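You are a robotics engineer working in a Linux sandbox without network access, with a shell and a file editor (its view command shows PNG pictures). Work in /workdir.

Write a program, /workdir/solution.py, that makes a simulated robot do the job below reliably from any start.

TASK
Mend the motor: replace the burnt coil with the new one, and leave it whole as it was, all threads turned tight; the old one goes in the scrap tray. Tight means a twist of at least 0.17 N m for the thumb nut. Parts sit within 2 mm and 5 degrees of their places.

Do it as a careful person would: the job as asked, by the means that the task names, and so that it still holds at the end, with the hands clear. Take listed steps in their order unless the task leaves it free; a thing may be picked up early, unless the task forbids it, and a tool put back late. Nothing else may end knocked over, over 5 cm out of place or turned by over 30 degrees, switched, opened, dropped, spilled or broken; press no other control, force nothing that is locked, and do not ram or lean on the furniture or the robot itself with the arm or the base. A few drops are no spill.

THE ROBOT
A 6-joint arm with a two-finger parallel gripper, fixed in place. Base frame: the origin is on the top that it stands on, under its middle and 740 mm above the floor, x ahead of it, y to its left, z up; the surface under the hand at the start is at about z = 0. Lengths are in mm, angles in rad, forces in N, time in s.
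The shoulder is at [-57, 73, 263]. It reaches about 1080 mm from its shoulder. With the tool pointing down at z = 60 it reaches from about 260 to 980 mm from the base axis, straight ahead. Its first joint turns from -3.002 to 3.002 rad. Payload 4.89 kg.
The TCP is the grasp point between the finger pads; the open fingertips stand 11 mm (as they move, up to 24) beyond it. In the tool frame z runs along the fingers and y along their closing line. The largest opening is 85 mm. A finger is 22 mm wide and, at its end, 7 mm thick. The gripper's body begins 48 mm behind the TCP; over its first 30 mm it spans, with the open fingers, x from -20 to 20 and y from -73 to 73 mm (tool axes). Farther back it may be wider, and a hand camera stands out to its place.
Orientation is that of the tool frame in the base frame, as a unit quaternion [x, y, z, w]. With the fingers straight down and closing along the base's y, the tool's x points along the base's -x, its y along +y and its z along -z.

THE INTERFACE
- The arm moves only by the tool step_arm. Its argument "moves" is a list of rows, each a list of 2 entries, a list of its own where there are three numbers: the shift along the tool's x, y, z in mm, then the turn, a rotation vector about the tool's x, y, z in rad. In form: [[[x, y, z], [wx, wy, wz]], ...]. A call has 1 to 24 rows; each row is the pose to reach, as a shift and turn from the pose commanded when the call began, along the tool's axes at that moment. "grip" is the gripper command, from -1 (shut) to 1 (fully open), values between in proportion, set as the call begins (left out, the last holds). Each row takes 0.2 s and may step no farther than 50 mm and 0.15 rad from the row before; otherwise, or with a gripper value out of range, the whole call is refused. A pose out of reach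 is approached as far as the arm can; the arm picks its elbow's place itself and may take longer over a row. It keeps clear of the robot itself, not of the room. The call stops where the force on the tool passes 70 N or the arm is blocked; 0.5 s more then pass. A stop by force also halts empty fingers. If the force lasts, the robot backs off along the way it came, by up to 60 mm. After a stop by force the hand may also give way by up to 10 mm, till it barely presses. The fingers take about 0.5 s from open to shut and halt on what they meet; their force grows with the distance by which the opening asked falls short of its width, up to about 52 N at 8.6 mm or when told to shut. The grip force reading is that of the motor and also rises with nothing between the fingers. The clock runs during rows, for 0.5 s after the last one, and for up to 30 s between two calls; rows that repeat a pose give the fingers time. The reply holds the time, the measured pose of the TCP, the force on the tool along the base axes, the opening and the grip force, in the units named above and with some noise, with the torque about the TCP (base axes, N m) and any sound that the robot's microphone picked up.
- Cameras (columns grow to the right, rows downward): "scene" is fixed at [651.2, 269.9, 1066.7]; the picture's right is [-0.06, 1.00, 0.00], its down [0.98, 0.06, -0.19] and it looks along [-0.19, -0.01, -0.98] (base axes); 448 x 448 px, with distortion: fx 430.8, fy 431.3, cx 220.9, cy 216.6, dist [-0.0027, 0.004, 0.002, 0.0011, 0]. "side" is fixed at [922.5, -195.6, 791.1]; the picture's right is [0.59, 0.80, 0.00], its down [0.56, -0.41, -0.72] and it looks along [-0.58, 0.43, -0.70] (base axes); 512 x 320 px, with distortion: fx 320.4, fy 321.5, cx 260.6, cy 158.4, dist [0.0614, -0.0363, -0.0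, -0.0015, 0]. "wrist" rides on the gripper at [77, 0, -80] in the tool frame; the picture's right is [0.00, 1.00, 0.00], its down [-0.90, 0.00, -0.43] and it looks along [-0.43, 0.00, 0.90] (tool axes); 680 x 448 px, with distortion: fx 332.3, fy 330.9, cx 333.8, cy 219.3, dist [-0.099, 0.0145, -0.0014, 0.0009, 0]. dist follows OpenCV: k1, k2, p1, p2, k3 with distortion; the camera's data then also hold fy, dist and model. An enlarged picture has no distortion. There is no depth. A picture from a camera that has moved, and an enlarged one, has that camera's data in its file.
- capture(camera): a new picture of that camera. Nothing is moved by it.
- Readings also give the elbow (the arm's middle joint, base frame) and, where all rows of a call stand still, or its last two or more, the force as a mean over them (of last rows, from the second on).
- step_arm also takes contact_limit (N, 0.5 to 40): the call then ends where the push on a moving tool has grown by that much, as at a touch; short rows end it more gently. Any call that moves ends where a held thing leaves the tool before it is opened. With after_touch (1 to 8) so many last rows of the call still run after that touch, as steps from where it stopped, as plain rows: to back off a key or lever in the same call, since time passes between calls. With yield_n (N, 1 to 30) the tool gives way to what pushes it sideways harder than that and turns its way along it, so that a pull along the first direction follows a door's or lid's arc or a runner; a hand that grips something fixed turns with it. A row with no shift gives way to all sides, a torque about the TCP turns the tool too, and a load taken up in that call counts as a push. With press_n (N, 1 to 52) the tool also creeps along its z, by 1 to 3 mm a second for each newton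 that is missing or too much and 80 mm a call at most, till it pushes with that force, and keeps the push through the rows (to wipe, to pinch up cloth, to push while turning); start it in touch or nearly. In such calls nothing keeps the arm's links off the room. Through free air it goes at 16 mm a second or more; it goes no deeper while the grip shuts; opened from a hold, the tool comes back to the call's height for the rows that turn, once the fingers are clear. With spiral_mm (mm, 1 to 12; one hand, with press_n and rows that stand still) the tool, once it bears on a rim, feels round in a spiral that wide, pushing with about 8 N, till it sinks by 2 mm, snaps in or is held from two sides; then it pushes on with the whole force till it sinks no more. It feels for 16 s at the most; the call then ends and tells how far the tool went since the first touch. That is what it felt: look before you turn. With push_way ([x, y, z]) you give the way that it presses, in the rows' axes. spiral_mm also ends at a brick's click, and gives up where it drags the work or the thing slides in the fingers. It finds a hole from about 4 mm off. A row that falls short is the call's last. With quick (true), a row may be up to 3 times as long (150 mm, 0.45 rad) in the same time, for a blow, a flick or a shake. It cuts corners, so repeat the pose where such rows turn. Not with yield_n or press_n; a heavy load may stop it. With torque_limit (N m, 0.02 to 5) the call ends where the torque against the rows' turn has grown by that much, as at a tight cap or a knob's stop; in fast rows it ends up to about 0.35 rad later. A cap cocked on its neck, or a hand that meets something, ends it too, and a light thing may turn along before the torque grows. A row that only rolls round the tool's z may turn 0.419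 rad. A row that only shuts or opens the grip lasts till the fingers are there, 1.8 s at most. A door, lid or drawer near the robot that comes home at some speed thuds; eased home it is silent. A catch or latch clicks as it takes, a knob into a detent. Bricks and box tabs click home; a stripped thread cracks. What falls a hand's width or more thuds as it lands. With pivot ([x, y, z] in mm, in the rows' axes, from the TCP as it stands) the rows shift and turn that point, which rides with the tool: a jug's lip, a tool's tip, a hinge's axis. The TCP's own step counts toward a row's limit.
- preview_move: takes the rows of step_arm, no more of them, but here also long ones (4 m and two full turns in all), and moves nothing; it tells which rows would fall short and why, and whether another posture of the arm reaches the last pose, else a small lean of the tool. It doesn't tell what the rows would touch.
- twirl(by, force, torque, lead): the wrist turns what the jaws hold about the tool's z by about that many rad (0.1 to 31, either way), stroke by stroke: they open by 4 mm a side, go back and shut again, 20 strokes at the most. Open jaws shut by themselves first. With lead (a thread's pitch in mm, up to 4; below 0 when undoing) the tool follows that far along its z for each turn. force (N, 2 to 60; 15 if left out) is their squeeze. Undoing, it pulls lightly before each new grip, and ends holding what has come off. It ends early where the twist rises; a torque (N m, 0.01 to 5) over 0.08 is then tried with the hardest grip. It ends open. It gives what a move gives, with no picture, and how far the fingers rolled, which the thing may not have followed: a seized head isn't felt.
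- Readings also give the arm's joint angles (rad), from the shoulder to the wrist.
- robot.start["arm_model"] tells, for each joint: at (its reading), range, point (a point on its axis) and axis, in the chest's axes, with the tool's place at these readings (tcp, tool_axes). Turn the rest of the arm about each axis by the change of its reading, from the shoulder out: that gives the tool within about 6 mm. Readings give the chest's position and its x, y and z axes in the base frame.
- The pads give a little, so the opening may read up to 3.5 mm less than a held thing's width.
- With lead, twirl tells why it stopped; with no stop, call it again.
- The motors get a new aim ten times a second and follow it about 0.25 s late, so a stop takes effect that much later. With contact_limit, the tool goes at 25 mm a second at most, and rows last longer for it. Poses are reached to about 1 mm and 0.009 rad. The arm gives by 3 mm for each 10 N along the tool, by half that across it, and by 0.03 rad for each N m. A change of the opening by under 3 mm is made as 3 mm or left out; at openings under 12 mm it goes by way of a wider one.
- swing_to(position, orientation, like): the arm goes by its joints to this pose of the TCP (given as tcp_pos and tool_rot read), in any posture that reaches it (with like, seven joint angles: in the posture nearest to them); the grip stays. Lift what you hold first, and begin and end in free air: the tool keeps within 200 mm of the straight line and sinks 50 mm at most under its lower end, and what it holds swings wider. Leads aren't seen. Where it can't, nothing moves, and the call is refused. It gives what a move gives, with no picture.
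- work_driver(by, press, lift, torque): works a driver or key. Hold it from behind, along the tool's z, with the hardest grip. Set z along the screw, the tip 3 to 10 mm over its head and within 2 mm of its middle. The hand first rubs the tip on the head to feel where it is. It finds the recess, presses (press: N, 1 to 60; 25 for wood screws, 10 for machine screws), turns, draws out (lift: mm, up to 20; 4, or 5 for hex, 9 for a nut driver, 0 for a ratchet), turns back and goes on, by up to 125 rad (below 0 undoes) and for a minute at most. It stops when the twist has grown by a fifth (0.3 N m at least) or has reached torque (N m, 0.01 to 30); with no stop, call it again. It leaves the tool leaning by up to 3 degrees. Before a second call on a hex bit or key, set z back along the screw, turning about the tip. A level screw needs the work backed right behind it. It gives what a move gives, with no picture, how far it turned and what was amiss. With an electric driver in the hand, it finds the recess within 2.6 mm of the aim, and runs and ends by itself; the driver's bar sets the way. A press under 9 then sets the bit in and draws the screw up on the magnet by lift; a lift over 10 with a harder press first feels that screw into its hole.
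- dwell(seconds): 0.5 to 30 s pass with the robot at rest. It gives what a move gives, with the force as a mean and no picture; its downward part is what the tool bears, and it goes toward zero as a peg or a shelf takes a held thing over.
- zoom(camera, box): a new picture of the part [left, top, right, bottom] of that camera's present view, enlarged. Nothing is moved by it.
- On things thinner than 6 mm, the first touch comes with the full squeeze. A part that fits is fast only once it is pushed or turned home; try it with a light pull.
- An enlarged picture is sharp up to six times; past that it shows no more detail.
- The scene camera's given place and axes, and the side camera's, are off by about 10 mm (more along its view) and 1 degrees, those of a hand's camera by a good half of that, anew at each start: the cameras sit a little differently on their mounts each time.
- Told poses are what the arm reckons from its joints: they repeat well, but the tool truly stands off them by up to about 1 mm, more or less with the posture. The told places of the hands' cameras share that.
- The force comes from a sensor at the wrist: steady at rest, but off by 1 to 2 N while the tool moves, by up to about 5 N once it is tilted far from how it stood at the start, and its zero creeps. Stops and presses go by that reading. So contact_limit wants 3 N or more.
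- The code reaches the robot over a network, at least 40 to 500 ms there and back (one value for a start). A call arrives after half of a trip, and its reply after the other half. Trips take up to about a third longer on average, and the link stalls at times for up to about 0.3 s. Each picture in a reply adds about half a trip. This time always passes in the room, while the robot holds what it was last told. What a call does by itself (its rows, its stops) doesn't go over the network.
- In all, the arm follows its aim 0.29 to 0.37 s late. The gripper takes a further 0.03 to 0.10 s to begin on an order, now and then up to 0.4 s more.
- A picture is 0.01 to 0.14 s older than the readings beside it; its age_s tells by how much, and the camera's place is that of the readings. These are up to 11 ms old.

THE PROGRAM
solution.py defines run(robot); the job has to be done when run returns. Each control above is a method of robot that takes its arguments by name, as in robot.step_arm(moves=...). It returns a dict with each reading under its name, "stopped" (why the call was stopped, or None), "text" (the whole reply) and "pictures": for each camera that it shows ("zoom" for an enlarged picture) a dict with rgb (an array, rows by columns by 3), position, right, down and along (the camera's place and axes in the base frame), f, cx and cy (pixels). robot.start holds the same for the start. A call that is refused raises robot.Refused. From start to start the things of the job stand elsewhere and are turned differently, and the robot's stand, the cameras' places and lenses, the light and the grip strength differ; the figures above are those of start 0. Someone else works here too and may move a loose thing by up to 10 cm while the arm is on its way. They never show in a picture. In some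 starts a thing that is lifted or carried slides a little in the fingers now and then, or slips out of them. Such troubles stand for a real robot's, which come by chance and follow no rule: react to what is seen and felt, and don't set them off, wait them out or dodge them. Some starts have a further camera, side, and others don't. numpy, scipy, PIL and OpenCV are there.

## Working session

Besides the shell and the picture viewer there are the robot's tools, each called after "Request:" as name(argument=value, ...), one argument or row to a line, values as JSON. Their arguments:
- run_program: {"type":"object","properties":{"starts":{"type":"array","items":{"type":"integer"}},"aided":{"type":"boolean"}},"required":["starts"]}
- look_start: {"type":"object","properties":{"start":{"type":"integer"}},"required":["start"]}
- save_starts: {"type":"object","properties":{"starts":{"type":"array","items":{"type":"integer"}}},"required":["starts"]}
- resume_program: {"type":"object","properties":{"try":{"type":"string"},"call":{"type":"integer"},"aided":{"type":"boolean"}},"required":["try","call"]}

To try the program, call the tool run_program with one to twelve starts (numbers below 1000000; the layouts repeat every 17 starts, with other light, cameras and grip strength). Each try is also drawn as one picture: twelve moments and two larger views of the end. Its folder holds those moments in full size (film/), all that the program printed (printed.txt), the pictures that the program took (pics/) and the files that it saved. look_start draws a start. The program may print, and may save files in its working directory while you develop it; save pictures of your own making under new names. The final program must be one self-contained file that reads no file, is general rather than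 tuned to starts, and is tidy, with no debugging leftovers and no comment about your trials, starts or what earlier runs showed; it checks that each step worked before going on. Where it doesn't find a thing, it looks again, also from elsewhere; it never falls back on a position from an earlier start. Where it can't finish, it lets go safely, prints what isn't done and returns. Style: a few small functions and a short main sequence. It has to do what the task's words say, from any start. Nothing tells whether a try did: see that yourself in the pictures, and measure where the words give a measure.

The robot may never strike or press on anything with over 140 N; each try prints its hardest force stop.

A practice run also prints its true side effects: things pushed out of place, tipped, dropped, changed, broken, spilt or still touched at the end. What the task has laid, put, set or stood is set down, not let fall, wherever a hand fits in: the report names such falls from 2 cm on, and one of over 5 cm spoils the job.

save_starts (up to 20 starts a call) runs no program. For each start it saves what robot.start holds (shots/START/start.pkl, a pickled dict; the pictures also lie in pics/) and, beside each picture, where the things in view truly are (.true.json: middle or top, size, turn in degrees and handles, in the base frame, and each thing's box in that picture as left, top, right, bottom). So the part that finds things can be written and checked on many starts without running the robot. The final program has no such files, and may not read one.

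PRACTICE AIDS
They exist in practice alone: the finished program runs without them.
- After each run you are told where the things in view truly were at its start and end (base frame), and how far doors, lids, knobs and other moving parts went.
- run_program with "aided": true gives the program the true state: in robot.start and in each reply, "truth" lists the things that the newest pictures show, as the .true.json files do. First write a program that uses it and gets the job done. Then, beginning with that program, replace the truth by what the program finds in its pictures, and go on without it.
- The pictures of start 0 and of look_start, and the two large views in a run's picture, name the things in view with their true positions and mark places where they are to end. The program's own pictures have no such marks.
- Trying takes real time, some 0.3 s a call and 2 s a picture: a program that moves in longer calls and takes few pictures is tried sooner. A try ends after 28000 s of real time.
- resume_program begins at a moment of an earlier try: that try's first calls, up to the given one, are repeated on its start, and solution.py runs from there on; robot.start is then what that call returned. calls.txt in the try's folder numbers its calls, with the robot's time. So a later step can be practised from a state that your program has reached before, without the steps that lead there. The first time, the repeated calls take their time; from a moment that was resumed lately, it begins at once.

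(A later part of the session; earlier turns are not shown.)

```bash
cd /workdir; R=runs/014_start10; cat $R/printed.txt | sed 's/stop stopped.*/STOP/; s/ stop None \[\]//; s/\[25.0, 25.0, 16.0\]//' | grep -v '^go' | cut -c1-420; grep -n -E 'twirl' $R/calls.txt; tail -1 $R/calls.txt
```

```text
above t 633.8 p [545.4, 149.6, 133.1] yaw -0.2 F [0.0, 0.0, -0.5] T [0.0, 0.01, -0.01] w 24.5 g 58.6
nut t 636.9 p [545.4, 150.2, 120.3] yaw -0.5 F [0.2, -0.2, -0.1] T [0.08, 0.06, -0.27] w 24.0 g 58.5 STOP
roll t 639.7 p [546.1, 150.2, 119.9] yaw -157.7 F [3.9, 1.1, -0.8] T [0.04, 0.06, 0.01] w 23.3 g 32.4
roll t 644.0 p [545.6, 150.3, 119.4] yaw 162.1 F [0.6, 0.0, -0.5] T [0.03, 0.08, 0.0] w 34.3 g 0.0
roll t 648.4 p [545.5, 150.1, 118.9] yaw -158.6 F [0.2, 0.7, -0.1] T [0.03, 0.07, 0.02] w 23.3 g 34.4
roll t 652.7 p [545.5, 150.3, 118.9] yaw 162.5 F [0.5, -0.1, -0.9] T [0.04, 0.06, -0.02] w 34.3 g 0.1
roll t 657.0 p [545.3, 150.0, 118.4] yaw -158.8 F [0.3, 0.0, -0.3] T [0.08, 0.09, -0.01] w 23.3 g 34.0
roll t 661.4 p [545.2, 150.3, 118.8] yaw 162.8 F [0.6, -0.4, -0.1] T [0.05, 0.08, 0.0] w 34.3 g 0.0
roll t 665.8 p [545.7, 150.2, 117.8] yaw -159.0 F [0.7, -0.6, -0.4] T [0.06, 0.09, 0.0] w 23.3 g 33.9
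roll t 670.1 p [545.2, 150.2, 117.6] yaw 162.8 F [0.2, -0.7, -0.5] T [0.08, 0.02, -0.02] w 34.3 g 0.0
roll t 674.4 p [545.4, 150.1, 117.1] yaw -158.9 F [0.1, 0.5, -0.3] T [0.02, 0.07, 0.0] w 23.3 g 34.1
roll t 678.8 p [545.5, 150.2, 116.7] yaw 162.8 F [0.0, -0.3, -1.1] T [0.03, 0.0, -0.02] w 34.3 g 0.0
roll t 683.1 p [545.4, 150.0, 116.3] yaw -159.0 F [0.5, 0.6, -0.3] T [-0.01, 0.12, 0.01] w 23.3 g 33.7
roll t 686.9 p [545.5, 150.2, 115.9] yaw 83.8 F [0.8, -0.4, -0.1] T [0.06, 0.11, 0.0] w 34.3 g 0.1
roll t 690.6 p [545.9, 150.2, 115.6] yaw -158.2 F [0.8, -0.3, -0.3] T [0.04, 0.12, 0.0] w 24.7 g 45.9
roll t 694.1 p [545.9, 150.4, 115.4] yaw 1.9 F [0.6, -0.2, -0.1] T [0.05, 0.07, -0.01] w 34.3 g 0.0
   T motor cover [500.0, 150.0, 81.0] [116.0, 66.0, 35.0] yaw 0.0 tilt 0 [63.0, 98.0]
   T thumb nut [546.0, 150.0, 93.0]  yaw -152.0 tilt 0 [85.0, 101.0]
   T thumb nut [490.0, 37.0, 8.0]  yaw -35.0 tilt 0 [0.0, 16.0]
grip t 699.9 p [489.3, 36.8, 30.0] yaw -0.2 F [0.4, -0.2, -0.2] T [0.02, 0.08, -0.01] w 24.5 g 58.0
above t 703.7 p [453.9, 150.1, 133.2] yaw -0.2 F [0.6, -0.5, -0.1] T [0.08, 0.1, -0.01] w 0.0 g 40.4
nut t 706.2 p [454.3, 150.2, 123.0] yaw -0.2 F [0.5, 0.0, 0.0] T [0.02, 0.08, -0.02] w 0.0 g 40.2 STOP
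roll t 709.2 p [454.3, 150.1, 122.8] yaw -158.0 F [0.0, -0.1, -0.2] T [0.01, 0.01, 0.0] w 18.0 g 0.1
roll t 713.5 p [454.2, 150.5, 122.2] yaw 162.9 F [0.5, 0.2, -0.2] T [-0.03, 0.07, -0.01] w 34.1 g 0.0
roll t 718.0 p [454.1, 150.4, 121.8] yaw -158.1 F [0.2, -0.4, -0.3] T [0.08, 0.03, -0.03] w 18.0 g 0.1
roll t 722.3 p [454.1, 150.5, 121.5] yaw 162.9 F [0.6, -0.2, -0.8] T [0.01, 0.11, -0.02] w 34.1 g 0.1
roll t 726.6 p [454.3, 150.4, 121.3] yaw -158.6 F [1.0, -0.1, -0.2] T [-0.03, 0.14, -0.01] w 18.0 g 0.1
roll t 731.0 p [454.0, 150.8, 121.0] yaw 163.4 F [0.5, -0.3, -0.6] T [0.04, 0.07, -0.02] w 34.1 g 0.0
roll t 735.3 p [454.0, 150.8, 120.7] yaw -158.7 F [0.3, -0.2, -0.1] T [0.02, 0.04, -0.01] w 18.0 g 0.1
roll t 739.7 p [454.3, 150.5, 120.5] yaw 163.2 F [0.6, 0.2, -0.2] T [-0.02, 0.09, -0.03] w 34.1 g 0.0
roll t 744.0 p [454.6, 150.3, 119.8] yaw -158.6 F [0.3, 0.0, -0.2] T [0.02, 0.06, -0.02] w 18.0 g 0.0
roll t 748.4 p [454.6, 150.6, 119.5] yaw 163.1 F [0.4, -0.4, -0.4] T [0.06, 0.07, -0.02] w 34.1 g 0.1
roll t 752.7 p [454.8, 150.5, 119.3] yaw -158.4 F [0.5, -0.2, -0.8] T [0.03, 0.08, -0.02] w 18.0 g 0.1
roll t 756.5 p [454.5, 150.7, 119.0] yaw 83.7 F [0.9, -0.6, 0.0] T [0.09, 0.13, -0.02] w 34.1 g 0.0
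roll t 760.2 p [454.5, 150.7, 118.8] yaw -158.2 F [0.4, -0.5, -0.4] T [0.09, 0.07, -0.01] w 18.0 g 0.0
roll t 764.1 p [454.4, 150.9, 118.7] yaw 2.7 F [0.5, 0.1, -0.9] T [-0.01, 0.09, -0.02] w 34.1 g 0.0
   T motor cover [500.0, 150.0, 81.0] [116.0, 66.0, 35.0] yaw 0.0 tilt 0 [63.0, 98.0]
   T thumb nut [546.0, 150.0, 93.0]  yaw -152.0 tilt 0 [85.0, 101.0]
   T thumb nut [470.0, 75.0, 8.0]  yaw 79.0 tilt 180 [0.0, 16.0]
t: 797.5 | tcp_pos: [454.0, 150.2, 115.0] | ft_force: [0.6, -0.1, -0.4] | mean force: [0.58, -0.04, -0.15] | ft_torque: [0.01, 0.1, -0.04] | width: 11.3 | gripper_force: 0.1 | fingers rolled: 3.927 | strokes: 4 | stopped: the twist at the wrist rose to the torque asked for
   T motor cover [500.0, 150.0, 81.0] [116.0, 66.0, 35.0] yaw 0.0 tilt 0 [63.0, 98.0]
   T thumb nut [546.0, 150.0, 93.0]  yaw -152.0 tilt 0 [85.0, 101.0]
   T thumb nut [470.0, 75.0, 8.0]  yaw 79.0 tilt 180 [0.0, 16.0]
roll t 799.1 p [454.1, 150.3, 114.9] yaw 2.6 F [0.5, 0.0, -0.6] T [-0.02, 0.08, -0.01] w 11.3 g 0.1
t: 805.4 | tcp_pos: [544.1, 149.6, 125.2] | ft_force: [0.6, -0.3, -0.1] | mean force: [0.97, -0.06, 0.57] | ft_torque: [0.04, 0.07, 0.0] | width: 0.0 | gripper_force: 0.0 | fingers rolled: 0.0 | strokes: 0 | stopped: the jaws are shut, and hold nothing
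   T motor cover [500.0, 150.0, 81.0] [116.0, 66.0, 35.0] yaw 0.0 tilt 0 [63.0, 98.0]
   T thumb nut [546.0, 150.0, 93.0]  yaw -152.0 tilt 0 [85.0, 101.0]
   T thumb nut [470.0, 75.0, 8.0]  yaw 79.0 tilt 180 [0.0, 16.0]
roll t 806.6 p [544.1, 149.6, 125.2] yaw 1.9 F [0.9, -0.4, -0.2] T [0.07, 0.12, -0.03] w 0.0 g 0.1
   T fan propeller [429.0, -27.0, 18.0] [161.0, 149.0, 36.0] yaw 0.0 tilt 0 [0.0, 36.0]
grip t 813.0 p [429.7, -40.0, 43.1] yaw 0.1 F [1.2, -0.4, -0.3] T [0.09, 0.18, -0.03] w 33.6 g 58.3
prop t 821.6 p [500.1, 149.9, 160.2] yaw 0.1 F [0.4, -0.1, 0.3] T [0.05, 0.15, -0.03] w 33.6 g 58.0 STOP
   T fan propeller [500.0, 164.0, 135.0] [161.0, 149.0, 36.0] yaw 0.0 tilt 0 [117.0, 153.0]
t: 839.2 | tcp_pos: [500.9, 146.9, 160.4] | ft_force: [-1.0, 12.6, 4.9] | mean force: [-0.05, 0.08, 5.27] | ft_torque: [0.67, 0.17, -0.05] | width: 33.6 | gripper_force: 58.1 | the tool went since the first touch: [0.6, -3.2, 0.3]
   T fan propeller [500.0, 161.0, 136.0] [161.0, 149.0, 36.0] yaw 0.0 tilt 2 [115.0, 157.0]
10 t: 841.4 | tcp_pos: [500.8, 146.8, 160.4] | ft_force: [-0.8, 11.2, 10.0] | mean force: [-0.8, 11.41, 8.87] | ft_torque: [0.69, 0.19, -0.04] | width: 33.6 | gripper_force: 58.4
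   T fan propeller [500.0, 161.0, 136.0] [161.0, 149.0, 36.0] yaw 0.0 tilt 2 [115.0, 157.0]
20 t: 843.6 | tcp_pos: [501.1, 146.6, 160.3] | ft_force: [-3.3, 10.7, 20.4] | mean force: [-3.05, 10.97, 18.5] | ft_torque: [0.73, 0.3, -0.04] | width: 33.6 | gripper_force: 58.6
   T fan propeller [500.0, 161.0, 136.0] [161.0, 149.0, 36.0] yaw 0.0 tilt 2 [114.0, 157.0]
30 t: 845.8 | tcp_pos: [501.6, 146.6, 159.8] | ft_force: [-6.1, 11.3, 28.4] | mean force: [-5.68, 11.2, 27.98] | ft_torque: [0.63, 0.3, -0.03] | width: 33.6 | gripper_force: 58.6
   T fan propeller [501.0, 161.0, 135.0] [161.0, 149.0, 36.0] yaw 0.0 tilt 2 [113.0, 157.0]
45 t: 847.9 | tcp_pos: [501.5, 147.0, 159.3] | ft_force: [-10.0, 12.0, 44.2] | mean force: [-9.07, 12.12, 41.81] | ft_torque: [0.57, 0.31, -0.03] | width: 33.6 | gripper_force: 57.8 | heard: snap
   T fan propeller [501.0, 162.0, 135.0] [161.0, 149.0, 36.0] yaw 0.0 tilt 2 [112.0, 157.0]
   T motor cover [500.0, 150.0, 81.0] [116.0, 66.0, 35.0] yaw 0.0 tilt 0 [63.0, 98.0]
   T thumb nut [546.0, 150.0, 93.0]  yaw -152.0 tilt 0 [85.0, 101.0]
   T thumb nut [470.0, 75.0, 8.0]  yaw 79.0 tilt 180 [0.0, 16.0]
   T fan propeller [499.0, 164.0, 134.0] [161.0, 149.0, 36.0] yaw 0.0 tilt 0 [116.0, 152.0]
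29:29 79.8 s twirl
31:31 143.5 s twirl
33:33 217.8 s twirl
35:35 235.1 s twirl
48:48 326.8 s twirl
49:49 402.8 s twirl
50:50 446.9 s twirl
167:167 621.8 s twirl
222:222 797.5 s twirl
228:228 805.4 s twirl
253 851.9 s capture
```

```bash
cd /workdir; ls; ls dev runs; cat dev/base.py; cat dev/ex13.py; cat dev/mont.py
```

```text
dev
pics
runs
shots
solution.py
start0
v
dev:
base.py
ex1.py
ex10.py
ex11.py
ex12.py
ex13.py
ex2.py
ex3.py
ex4.py
ex5.py
ex6.py
ex7.py
ex8.py
ex9.py
mont.py

runs:
002_start1
003_start1
004_start10
005_start10
006_start10
007_start10
008_start10
009_start10
010_start10
011_start10
012_start10
013_start10
014_start10
import numpy as np, cv2, pickle, time
from scipy.spatial.transform import Rotation as Rot

DOWN = np.diag([-1.0, 1.0, -1.0])
def Rz(a): return Rot.from_rotvec([0,0,a]).as_matrix()
def down(yaw): return Rz(yaw) @ DOWN

class Arm:
    def __init__(s, robot):
        s.r = robot; s.last = robot.start; s.n=0
        s.sync()
    def sync(s):
        s.p = np.array(s.last['tcp_pos'], float); s.R = Rot.from_quat(s.last['tool_rot']).as_matrix()
    def log(s, tag):
        l=s.last
        print(tag, 't',l['t'],'p',l['tcp_pos'],'yaw',round(float(np.degrees(np.arctan2(*(Rot.from_quat(l['tool_rot']).as_matrix()@DOWN)[[1,0],0]))),1),'F',l['ft_force'],'T',l['ft_torque'],'w',l['width'],'g',l['gripper_force'],'stop',l['stopped'], list(l.get('pictures',{})))
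    def go(s, p=None, R=None, step=45, rstep=0.14, hold=0, tag='go', **kw):
        p = s.p if p is None else np.array(p,float); R = s.R if R is None else R
        while True:
            d = s.R.T @ (p - s.p); w = Rot.from_matrix(s.R.T @ R).as_rotvec()
            n = max(1, int(np.ceil(max(np.linalg.norm(d)/step, np.linalg.norm(w)/rstep))))
            m = min(n, 24-hold)
            rows = [[(d*k/n).tolist(), (w*k/n).tolist()] for k in range(1, m+1)]
            rows += [rows[-1]]*hold
            s.last = s.r.step_arm(moves=rows, **kw)
            s.log(tag)
            if s.last['stopped']:
                s.sync(); return s.last
            s.p = s.p + s.R @ (d*m/n); s.R = s.R @ Rot.from_rotvec(w*m/n).as_matrix()
            if m == n: return s.last
    def save(s, name, rep):
        pickle.dump({k:v for k,v in rep.items()}, open(name+'.pkl','wb'))
    def cam_pose(s, target, dist, az, el):
        """tool pose so that the wrist camera looks at target from azimuth az (direction camera->target), el below horizontal"""
        along = np.array([np.cos(az)*np.cos(el), np.sin(az)*np.cos(el), -np.sin(el)])
        right = np.array([-np.sin(az), np.cos(az), 0])
        return None

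def look_pose(target, dist, az, el):
    along = np.array([np.cos(az)*np.cos(el), np.sin(az)*np.cos(el), -np.sin(el)])
    right = np.array([-np.sin(az), np.cos(az), 0])
    dn = np.cross(along, right)
    C = np.array([right, dn, along]).T
    Ct = np.array([[0,1,0],[-0.9027,0,-0.4302],[-0.4302,0,0.9027]]).T
    R = C @ Ct.T
    cam = np.array(target) - dist*along
    return cam - R @ np.array([77,0,-80.]), R

def wrist_px(a, P):
    C = a.R @ np.array([[0,1,0],[-0.9027,0,-0.4302],[-0.4302,0,0.9027]]).T
    c = a.p + a.R @ np.array([77,0,-80.])
    q = C.T @ (np.array(P,float)-c)
    x,y = q[:2]/q[2]; r2=x*x+y*y; k=1-0.099*r2+0.0145*r2*r2
    return np.array([333.8+332.3*x*k, 219.3+330.9*y*k]), q[2]

def zoom_at(a, P, half):
    uv, d = wrist_px(a, P)
    h = max(38, 332*half/d); w = h*680/448
    box = [uv[0]-w, uv[1]-h, uv[0]+w, uv[1]+h]
    box = [int(max(0,box[0])), int(max(0,box[1])), int(min(680,box[2])), int(min(448,box[3]))]
    return a.r.zoom(camera='wrist', box=box)

def G(w): return float(np.clip(w/42.5-1,-1,1))
def ext(w):
    s = 0.636-(85-w)/2/57.15
    return 11+57.15*(np.sqrt(1-s*s)-0.772)
def truth(rep, names=None):
    for t in rep.get('truth',[]):
        if 'leaflet' in t['name'] or 'scrap' in t['name'] or 'rest' in t['name'] or 'pivot' in t['name'] or 'stand' in t['name']: continue
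        print('   T', t['name'], t.get('centre'), t.get('size'), 'yaw',t.get('yaw'), 'tilt',t.get('tilt'), t.get('foot_top_z'))
def short(rep):
    return ' | '.join(l for l in rep['text'].split('\n') if not l.startswith(('chest','elbow','joint','tool_rot')))
def yaw_of(R):
    return float(np.arctan2(*(R@DOWN)[[1,0],0]))
def turn_to(a, p, yaw, **kw):
    """go to yaw by the way through 0"""
    y0 = yaw_of(a.R)
    if abs(yaw-y0)>3: a.go((a.p+np.array(p))/2, down((yaw+y0)/2), **kw)
    return a.go(p, down(yaw), **kw)
def fine(a, p, R=None, tol=0.2, n=4, tag='fine'):
    R = a.R if R is None else R
    p = np.array(p,float)
    for k in range(n):
        a.sync()
        if np.linalg.norm(a.p-p)<tol and np.linalg.norm(Rot.from_matrix(a.R.T@R).as_rotvec())<0.003: break
        a.go(p, R, tag=tag)
    a.p=p; a.R=R
def T(rep, key):
    truth({'truth':[t for t in rep['truth'] if any(k in t['name'] for k in key.split())]})
def j6(a): return a.last['joint angles'][6]
def tw(a, step, n, lim=5):
    out=[]
    for k in range(n):
        a.last = a.r.step_arm(moves=[[[0,0,0],[0,0,step]]]*2)
        a.R=a.R@Rz(step)
        out.append('%.3f:%.2f'%(j6(a),a.last['ft_torque'][2]))
        if abs(a.last['ft_torque'][2])>lim: break
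    print(' '.join(out), 'w', a.last['width'])
def put_nut(a, P):
    robot=a.r
    a.go(P+[0,0,133], down(0), tag='above')
    a.go(P+[0,0,116], step=1.5, contact_limit=4, tag='nut')
    if a.last['tcp_pos'][2]>123:
        r = robot.step_arm(moves=[[[0,0,0],[0,0,0]]]*3, press_n=6, spiral_mm=4); print(short(r)); a.last=r; a.sync()
def roll(a, ang, dz=0, wait=0, **kw):
    n=int(np.ceil(abs(ang)/0.41))
    a.last=a.r.step_arm(moves=[[[0,0,0],[0,0,0]]]*wait+[[[0,0,dz*k/n],[0,0,ang*k/n]] for k in range(1,n+1)], **kw); a.log('roll')
    a.R=a.R@Rz(ang); a.p=a.p+[0,0,-dz]
def run_down(a, total):
    while total>0.01:
        ang=min(total, 2.8-j6(a))
        roll(a, ang, 0.8*ang/6.283, wait=3, grip=G(18))
        total-=ang
        if total>0.01: roll(a, -min(total,5.6)+2.8-j6(a), wait=3, grip=G(34))
    a.go(grip=G(34), hold=1)
    roll(a, -j6(a))
    T(a.r.capture(camera='wrist'),'nut cover')
def tighten(a, P):
    a.go([a.p[0],a.p[1],170]); a.go(P+[0,0,170], down(0)); a.go(P+[0,0,115.5], step=20)
    r = a.r.twirl(by=12, lead=0.8, force=25, torque=0.25); print(short(r)); a.last=r; a.sync()
    T(a.r.capture(camera='wrist'),'nut cover')
    roll(a, -j6(a))
def run(robot):
    a = Arm(robot)
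    M = np.array([500,150,0.])
    put_nut(a, M+[45.3,0,0])
    run_down(a, 35)
    a.go(a.p+[0,0,80]); a.sync()
    a.go([490,37,200], down(0), grip=G(40)); a.sync()
    a.go([490,37,30.5], down(0))
    a.go(grip=-1, hold=2, tag='grip')
    a.go([490,37,200])
    a.go(M+[-46,0,200]); a.sync()
    put_nut(a, M+[-46,0,0])
    run_down(a, 35)
    tighten(a, M+[-46,0,0])
    tighten(a, M+[46,0,0])
    a.go([a.p[0],a.p[1],200], grip=G(60))
    a.go([430,-40,200], down(0)); a.sync()
    T(robot.capture(camera='wrist'),'prop')
    a.go([430,-40,42.5], down(0))
    a.go(grip=-1, hold=2, tag='grip')
    a.go([430,-40,200])
    a.go(M+[0,0,200])
    a.go(M+[0,0,184])
    a.go(M+[0,0,155], step=1.5, contact_limit=4, tag='prop')
    T(robot.capture(camera='wrist'),'prop rotor')
    r = robot.step_arm(moves=[[[0,0,0],[0,0,0]]]*3, press_n=6, spiral_mm=4); print(short(r)); a.last=r; a.sync()
    T(robot.capture(camera='wrist'),'prop rotor')
    for f in (10,20,30,45):
        r = robot.step_arm(moves=[[[0,0,0],[0,0,0]]]*6, press_n=f); print(f, short(r)); a.last=r; a.sync()
        T(robot.capture(camera='wrist'),'prop rotor')
    a.go(grip=G(60), hold=2)
    a.go(M+[0,0,220])
    T(robot.capture(camera='wrist'),'prop rotor nut cover')
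import sys, cv2, numpy as np
out=sys.argv[1]; cols=int(sys.argv[2]); sc=float(sys.argv[3]); fs=sys.argv[4:]
ims=[cv2.imread(f) for f in fs]
ims=[cv2.resize(i,None,fx=sc,fy=sc,interpolation=cv2.INTER_CUBIC if sc>1 else cv2.INTER_AREA) for i in ims]
H=max(i.shape[0] for i in ims); W=max(i.shape[1] for i in ims)
rows=(len(ims)+cols-1)//cols
M=np.zeros((rows*H,cols*W,3),np.uint8)
for k,(i,f) in enumerate(zip(ims,fs)):
    cv2.putText(i,'/'.join(f.split('/')[-3:]).replace('pics/',''),(3,12),0,0.4,(0,255,255),1)
    M[k//cols*H:k//cols*H+i.shape[0],k%cols*W:k%cols*W+i.shape[1]]=i
cv2.imwrite(out,M)
```

```bash
cd /workdir; cat shots/10/pics/*wrist*.true.json | head -c 6000; ls shots/10/pics; cat start0/pics/000_wrist.json
```

```text
{"time_s": 0.0, "things": [{"name": "new coil", "centre": [682.0, 119.0, 20.0], "size": [58.0, 58.0, 40.0], "yaw": -68.0, "tilt": 0, "foot_top_z": [0.0, 40.0], "box": [231, 287, 268, 324]}, {"name": "motor cover", "centre": [500.0, 150.0, 81.0], "size": [116.0, 66.0, 35.0], "yaw": 0.0, "tilt": 0, "foot_top_z": [63.0, 98.0], "box": [230, 182, 274, 265]}, {"name": "thumb nut", "centre": [454.0, 150.0, 93.0], "size": [25.0, 25.0, 16.0], "yaw": 0.0, "tilt": 0, "foot_top_z": [85.0, 101.0], "box": [227, 185, 250, 208]}, {"name": "thumb nut", "centre": [546.0, 150.0, 93.0], "size": [25.0, 25.0, 16.0], "yaw": 0.0, "tilt": 0, "foot_top_z": [85.0, 101.0], "box": [238, 252, 258, 272]}, {"name": "fan propeller", "centre": [499.0, 164.0, 134.0], "size": [161.0, 149.0, 36.0], "yaw": 0.0, "tilt": 0, "foot_top_z": [116.0, 152.0], "box": [175, 173, 314, 302]}, {"name": "burnt coil", "centre": [500.0, 150.0, 58.0], "size": [58.0, 58.0, 40.0], "yaw": 0.0, "tilt": 0, "foot_top_z": [38.0, 78.0], "box": [252, 196, 271, 210]}, {"name": "motor scrap", "top": [883.0, 229.0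, 4.0], "size": [144.0, 114.0], "yaw": -18.0}, {"name": "fan motor leaflet", "centre": [499.0, 453.0, 133.0], "size": [420.0, 193.0, 265.0], "yaw": 8.0, "tilt": 0, "foot_top_z": [0.0, 265.0], "box": [387, 9, 690, 414]}]}000_scene.json
000_scene.png
000_scene.true.json
000_side.json
000_side.png
000_side.true.json
000_wrist.json
000_wrist.png
000_wrist.true.json
{"position": [177.2, 562.1, 457.6], "right": [-0.0006, 1.0, 0.0011], "down": [0.9027, 0.0001, 0.4302], "along": [0.4302, 0.0013, -0.9027], "f": 332.3, "cx": 333.8, "cy": 219.3, "fy": 330.9, "dist": [-0.099, 0.0145, -0.0014, 0.0009, 0], "model": "radial", "age_s": 0.046}
```

```bash
cd /workdir; mkdir -p v; python3 dev/mont.py v/a.png 4 0.9 $(for i in 0 1 2 3 4 5 6 7 8 9 10 11; do echo shots/$i/pics/000_scene.png; done); python3 - <<'E'
import json,glob
for s in range(17):
    th={}
    for c in ('scene','side','wrist'):
        try: d=json.load(open(f'shots/{s}/pics/000_{c}.true.json'))
        except: continue
        for t in d['things']:
            th.setdefault(t['name'],t)
    import pickle
    st=pickle.load(open(f'shots/{s}/start.pkl','rb'))
    def c(n):
        t=th.get(n)
        return None if t is None else [int(v) for v in (t.get('centre') or t.get('top'))[:2]]+[int(t['yaw'])]
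    print(s,'tcp',[int(v) for v in st['tcp_pos']],'M',c('motor cover'),'coil',c('new coil'),'tray',c('motor scrap'),'leaf',c('fan motor leaflet'), [ (k,c(k)) for k in th if k not in('motor cover','new coil','motor scrap','fan motor leaflet','thumb nut','fan propeller','burnt coil')], list(st['pictures']))
E
```

```text
0 tcp [253, 562, 377] M [300, 200, 0] coil [461, 218, 20] tray [699, 188, -34] leaf [252, 496, -10] [] ['scene', 'wrist', 'side']
1 tcp [455, -84, 374] M [400, 200, 0] coil [619, 125, -139] tray [782, 161, 13] leaf None [('pivot block', [260, -120, -14])] ['scene', 'wrist', 'side']
2 tcp [590, 261, 431] M [400, 200, 0] coil [558, 229, 166] tray [695, 152, 11] leaf None [('rotor stand', [590, 310, 0])] ['scene', 'wrist', 'side']
3 tcp [411, 356, 416] M [350, 200, 0] coil [528, 122, -177] tray [701, 248, -13] leaf [350, 522, -8] [('rotor stand', [540, 310, 0])] ['scene', 'wrist', 'side']
4 tcp [579, 227, 328] M [400, 250, 0] coil [616, 170, -91] tray [785, 293, 8] leaf None [('rotor stand', [590, 360, 0]), ('scrap tray', [785, 293, 8]), ('washer rest', [760, 10, -9])] ['scene', 'wrist', 'side']
5 tcp [201, 408, 417] M [400, 250, 0] coil [599, 79, -1] tray [595, 202, 0] leaf [282, 503, 12] [] ['scene', 'wrist', 'side']
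6 tcp [283, 382, 374] M [450, 150, 0] coil [616, 134, 125] tray [799, 277, -11] leaf [364, 459, -13] [] ['scene', 'wrist', 'side']
7 tcp [346, 449, 355] M [450, 100, 0] coil [532, 238, 112] tray [752, 57, -7] leaf [452, 401, -3] [] ['scene', 'wrist', 'side']
8 tcp [544, -69, 436] M [350, 150, 0] coil [471, 21, -139] tray [699, 227, 37] leaf None [] ['scene', 'wrist', 'side']
9 tcp [187, 467, 431] M [400, 200, 0] coil [610, 62, 176] tray [784, 310, 18] leaf [396, 551, 1] [] ['scene', 'wrist', 'side']
10 tcp [383, 265, 392] M [500, 150, 0] coil [682, 119, -68] tray [883, 229, -18] leaf [499, 453, 8] [] ['scene', 'wrist', 'side']
11 tcp [597, 186, 349] M [498, 251, 0] coil [504, 97, -35] tray [794, 199, 8] leaf None [('rotor stand', [688, 361, 0]), ('scrap tray', [794, 199, 8])] ['scene', 'wrist', 'side']
12 tcp [205, 480, 427] M [450, 250, 0] coil [625, 271, 59] tray [833, 241, 37] leaf None [] ['scene', 'wrist', 'side']
13 tcp [479, 414, 329] M [350, 250, 0] coil [512, 58, -63] tray [614, 185, -177] leaf [277, 560, 11] [('rotor stand', [540, 360, 0]), ('scrap tray', [614, 185, -177])] ['scene', 'wrist', 'side']
14 tcp [434, -57, 375] M [350, 200, 0] coil [513, 111, -18] tray [722, 211, 4] leaf None [('pivot block', [210, -120, -14])] ['scene', 'wrist', 'side']
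15 tcp [604, 122, 381] M [300, 200, 0] coil [327, 75, 76] tray [565, 184, -88] leaf None [('scrap tray', [565, 184, -88]), ('washer rest', [660, -40, -9]), ('rotor stand', [490, 310, 0])] ['scene', 'wrist', 'side']
16 tcp [541, -76, 421] M [498, 201, 0] coil [642, 225, -114] tray [844, 321, 15] leaf None [('pivot block', [358, -119, -14])] ['scene', 'wrist', 'side']
```

View /workdir/v/a.png

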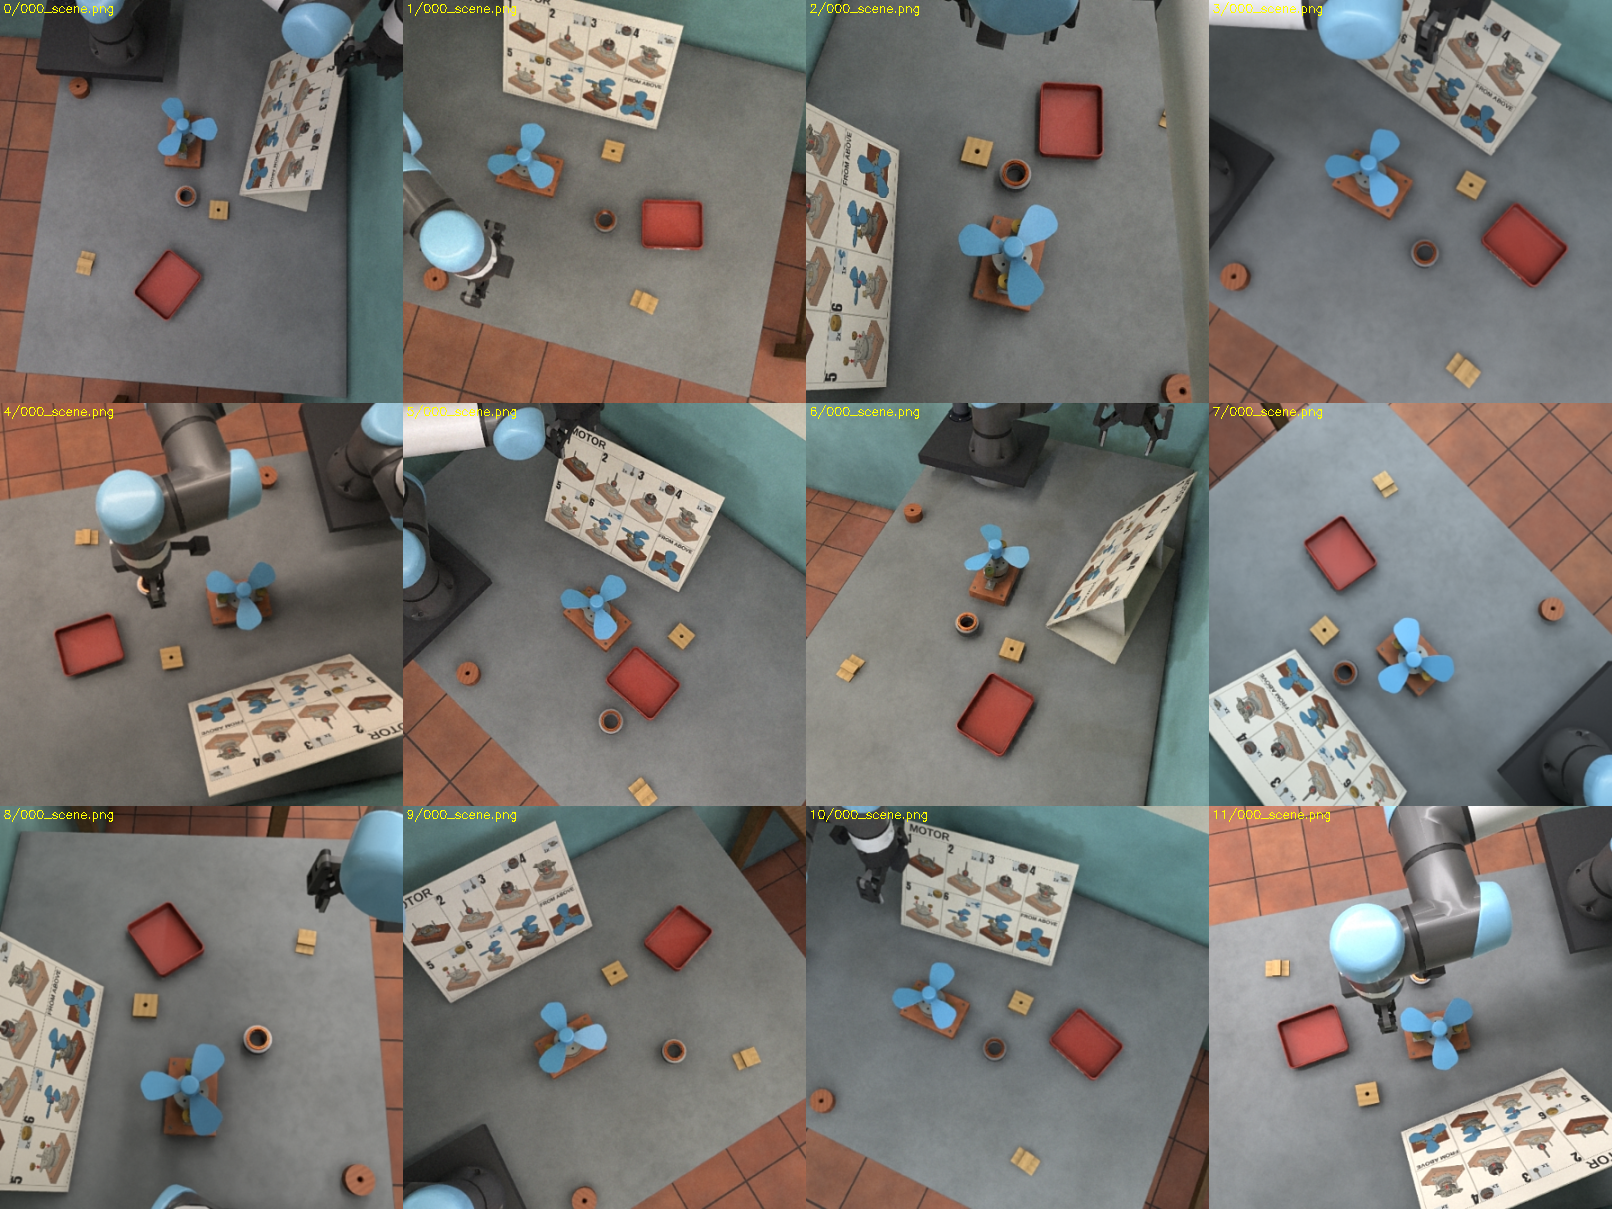

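```bash
cd /workdir; for r in runs/*; do echo $r $(ls $r/pics | grep png | wc -l); done; ls runs/002_start1/pics runs/005_start10/pics runs/007_start10/pics | head -120; cat dev/ex1.py
```

```text
runs/002_start1 14
runs/003_start1 16
runs/004_start10 7
runs/005_start10 10
runs/006_start10 3
runs/007_start10 12
runs/008_start10 7
runs/009_start10 9
runs/010_start10 6
runs/011_start10 2
runs/012_start10 15
runs/013_start10 4
runs/014_start10 13
runs/002_start1/pics:
000_scene.json
000_scene.png
000_side.json
000_side.png
000_wrist.json
000_wrist.png
001_zoom.json
001_zoom.png
004_wrist.json
004_wrist.png
005_zoom.json
005_zoom.png
008_wrist.json
008_wrist.png
010_wrist.json
010_wrist.png
014_wrist.json
014_wrist.png
015_zoom.json
015_zoom.png
020_wrist.json
020_wrist.png
021_zoom.json
021_zoom.png
026_wrist.json
026_wrist.png
027_zoom.json
027_zoom.png

runs/005_start10/pics:
000_scene.json
000_scene.png
000_side.json
000_side.png
000_wrist.json
000_wrist.png
006_wrist.json
006_wrist.png
020_wrist.json
020_wrist.png
028_wrist.json
028_wrist.png
030_wrist.json
030_wrist.png
031_zoom.json
031_zoom.png
037_wrist.json
037_wrist.png
040_wrist.json
040_wrist.png

runs/007_start10/pics:
048_wrist.json
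048_wrist.png
052_wrist.json
052_wrist.png
058_wrist.json
058_wrist.png
070_wrist.json
070_wrist.png
075_wrist.json
075_wrist.png
077_zoom.json
077_zoom.png
081_wrist.json
081_wrist.png
094_wrist.json
094_wrist.png
100_wrist.json
100_wrist.png
103_zoom.json
103_zoom.png
107_zoom.json
107_zoom.png
108_zoom.json
108_zoom.png
def look_pose(target, dist, az, el):
    along = np.array([np.cos(az)*np.cos(el), np.sin(az)*np.cos(el), -np.sin(el)])
    right = np.array([-np.sin(az), np.cos(az), 0])
    dn = np.cross(along, right)
    C = np.array([right, dn, along]).T
    Ct = np.array([[0,1,0],[-0.9027,0,-0.4302],[-0.4302,0,0.9027]]).T
    R = C @ Ct.T
    cam = np.array(target) - dist*along
    return cam - R @ np.array([77,0,-80.]), R

def run(robot):
    a = Arm(robot)
    M = np.array([400,200,0.])
    r = robot.zoom(camera='scene', box=[100,0,320,150]); print(r['text']); print({k:v for k,v in r['pictures']['zoom'].items() if k!='rgb'}, r['pictures']['zoom']['rgb'].shape)
    a.go([400,100,350], down(0)); print(a.last['text'])
    a.go([400,200,300], down(0))
    robot.capture(camera='wrist')
    robot.zoom(camera='wrist', box=[230,120,440,330])
    a.go([400,250,330], down(np.pi/2))
    robot.capture(camera='wrist')
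    a.go([400,330,330], down(np.pi/2))
    robot.capture(camera='wrist')
    for az, el in [(np.pi/2, 0.6),(np.pi/4,0.6),(-np.pi/4,0.8)]:
        p,R = look_pose(M+[0,0,80], 330, az, el)
        print(p)
        a.go([p[0],p[1],330], R)
        a.go(p,R)
        robot.capture(camera='wrist')
        robot.zoom(camera='wrist', box=[220,130,440,310])
        a.go([p[0],p[1],330], R)
```

```bash
cd /workdir; python3 dev/mont.py v/a.png 3 0.8 runs/002_start1/pics/{004,008,010}_wrist.png runs/002_start1/pics/005_zoom.png runs/007_start10/pics/{048_wrist,052_wrist,070_wrist,075_wrist,077_zoom,081_wrist,094_wrist,103_zoom}.png
```

```text
(no output)
```

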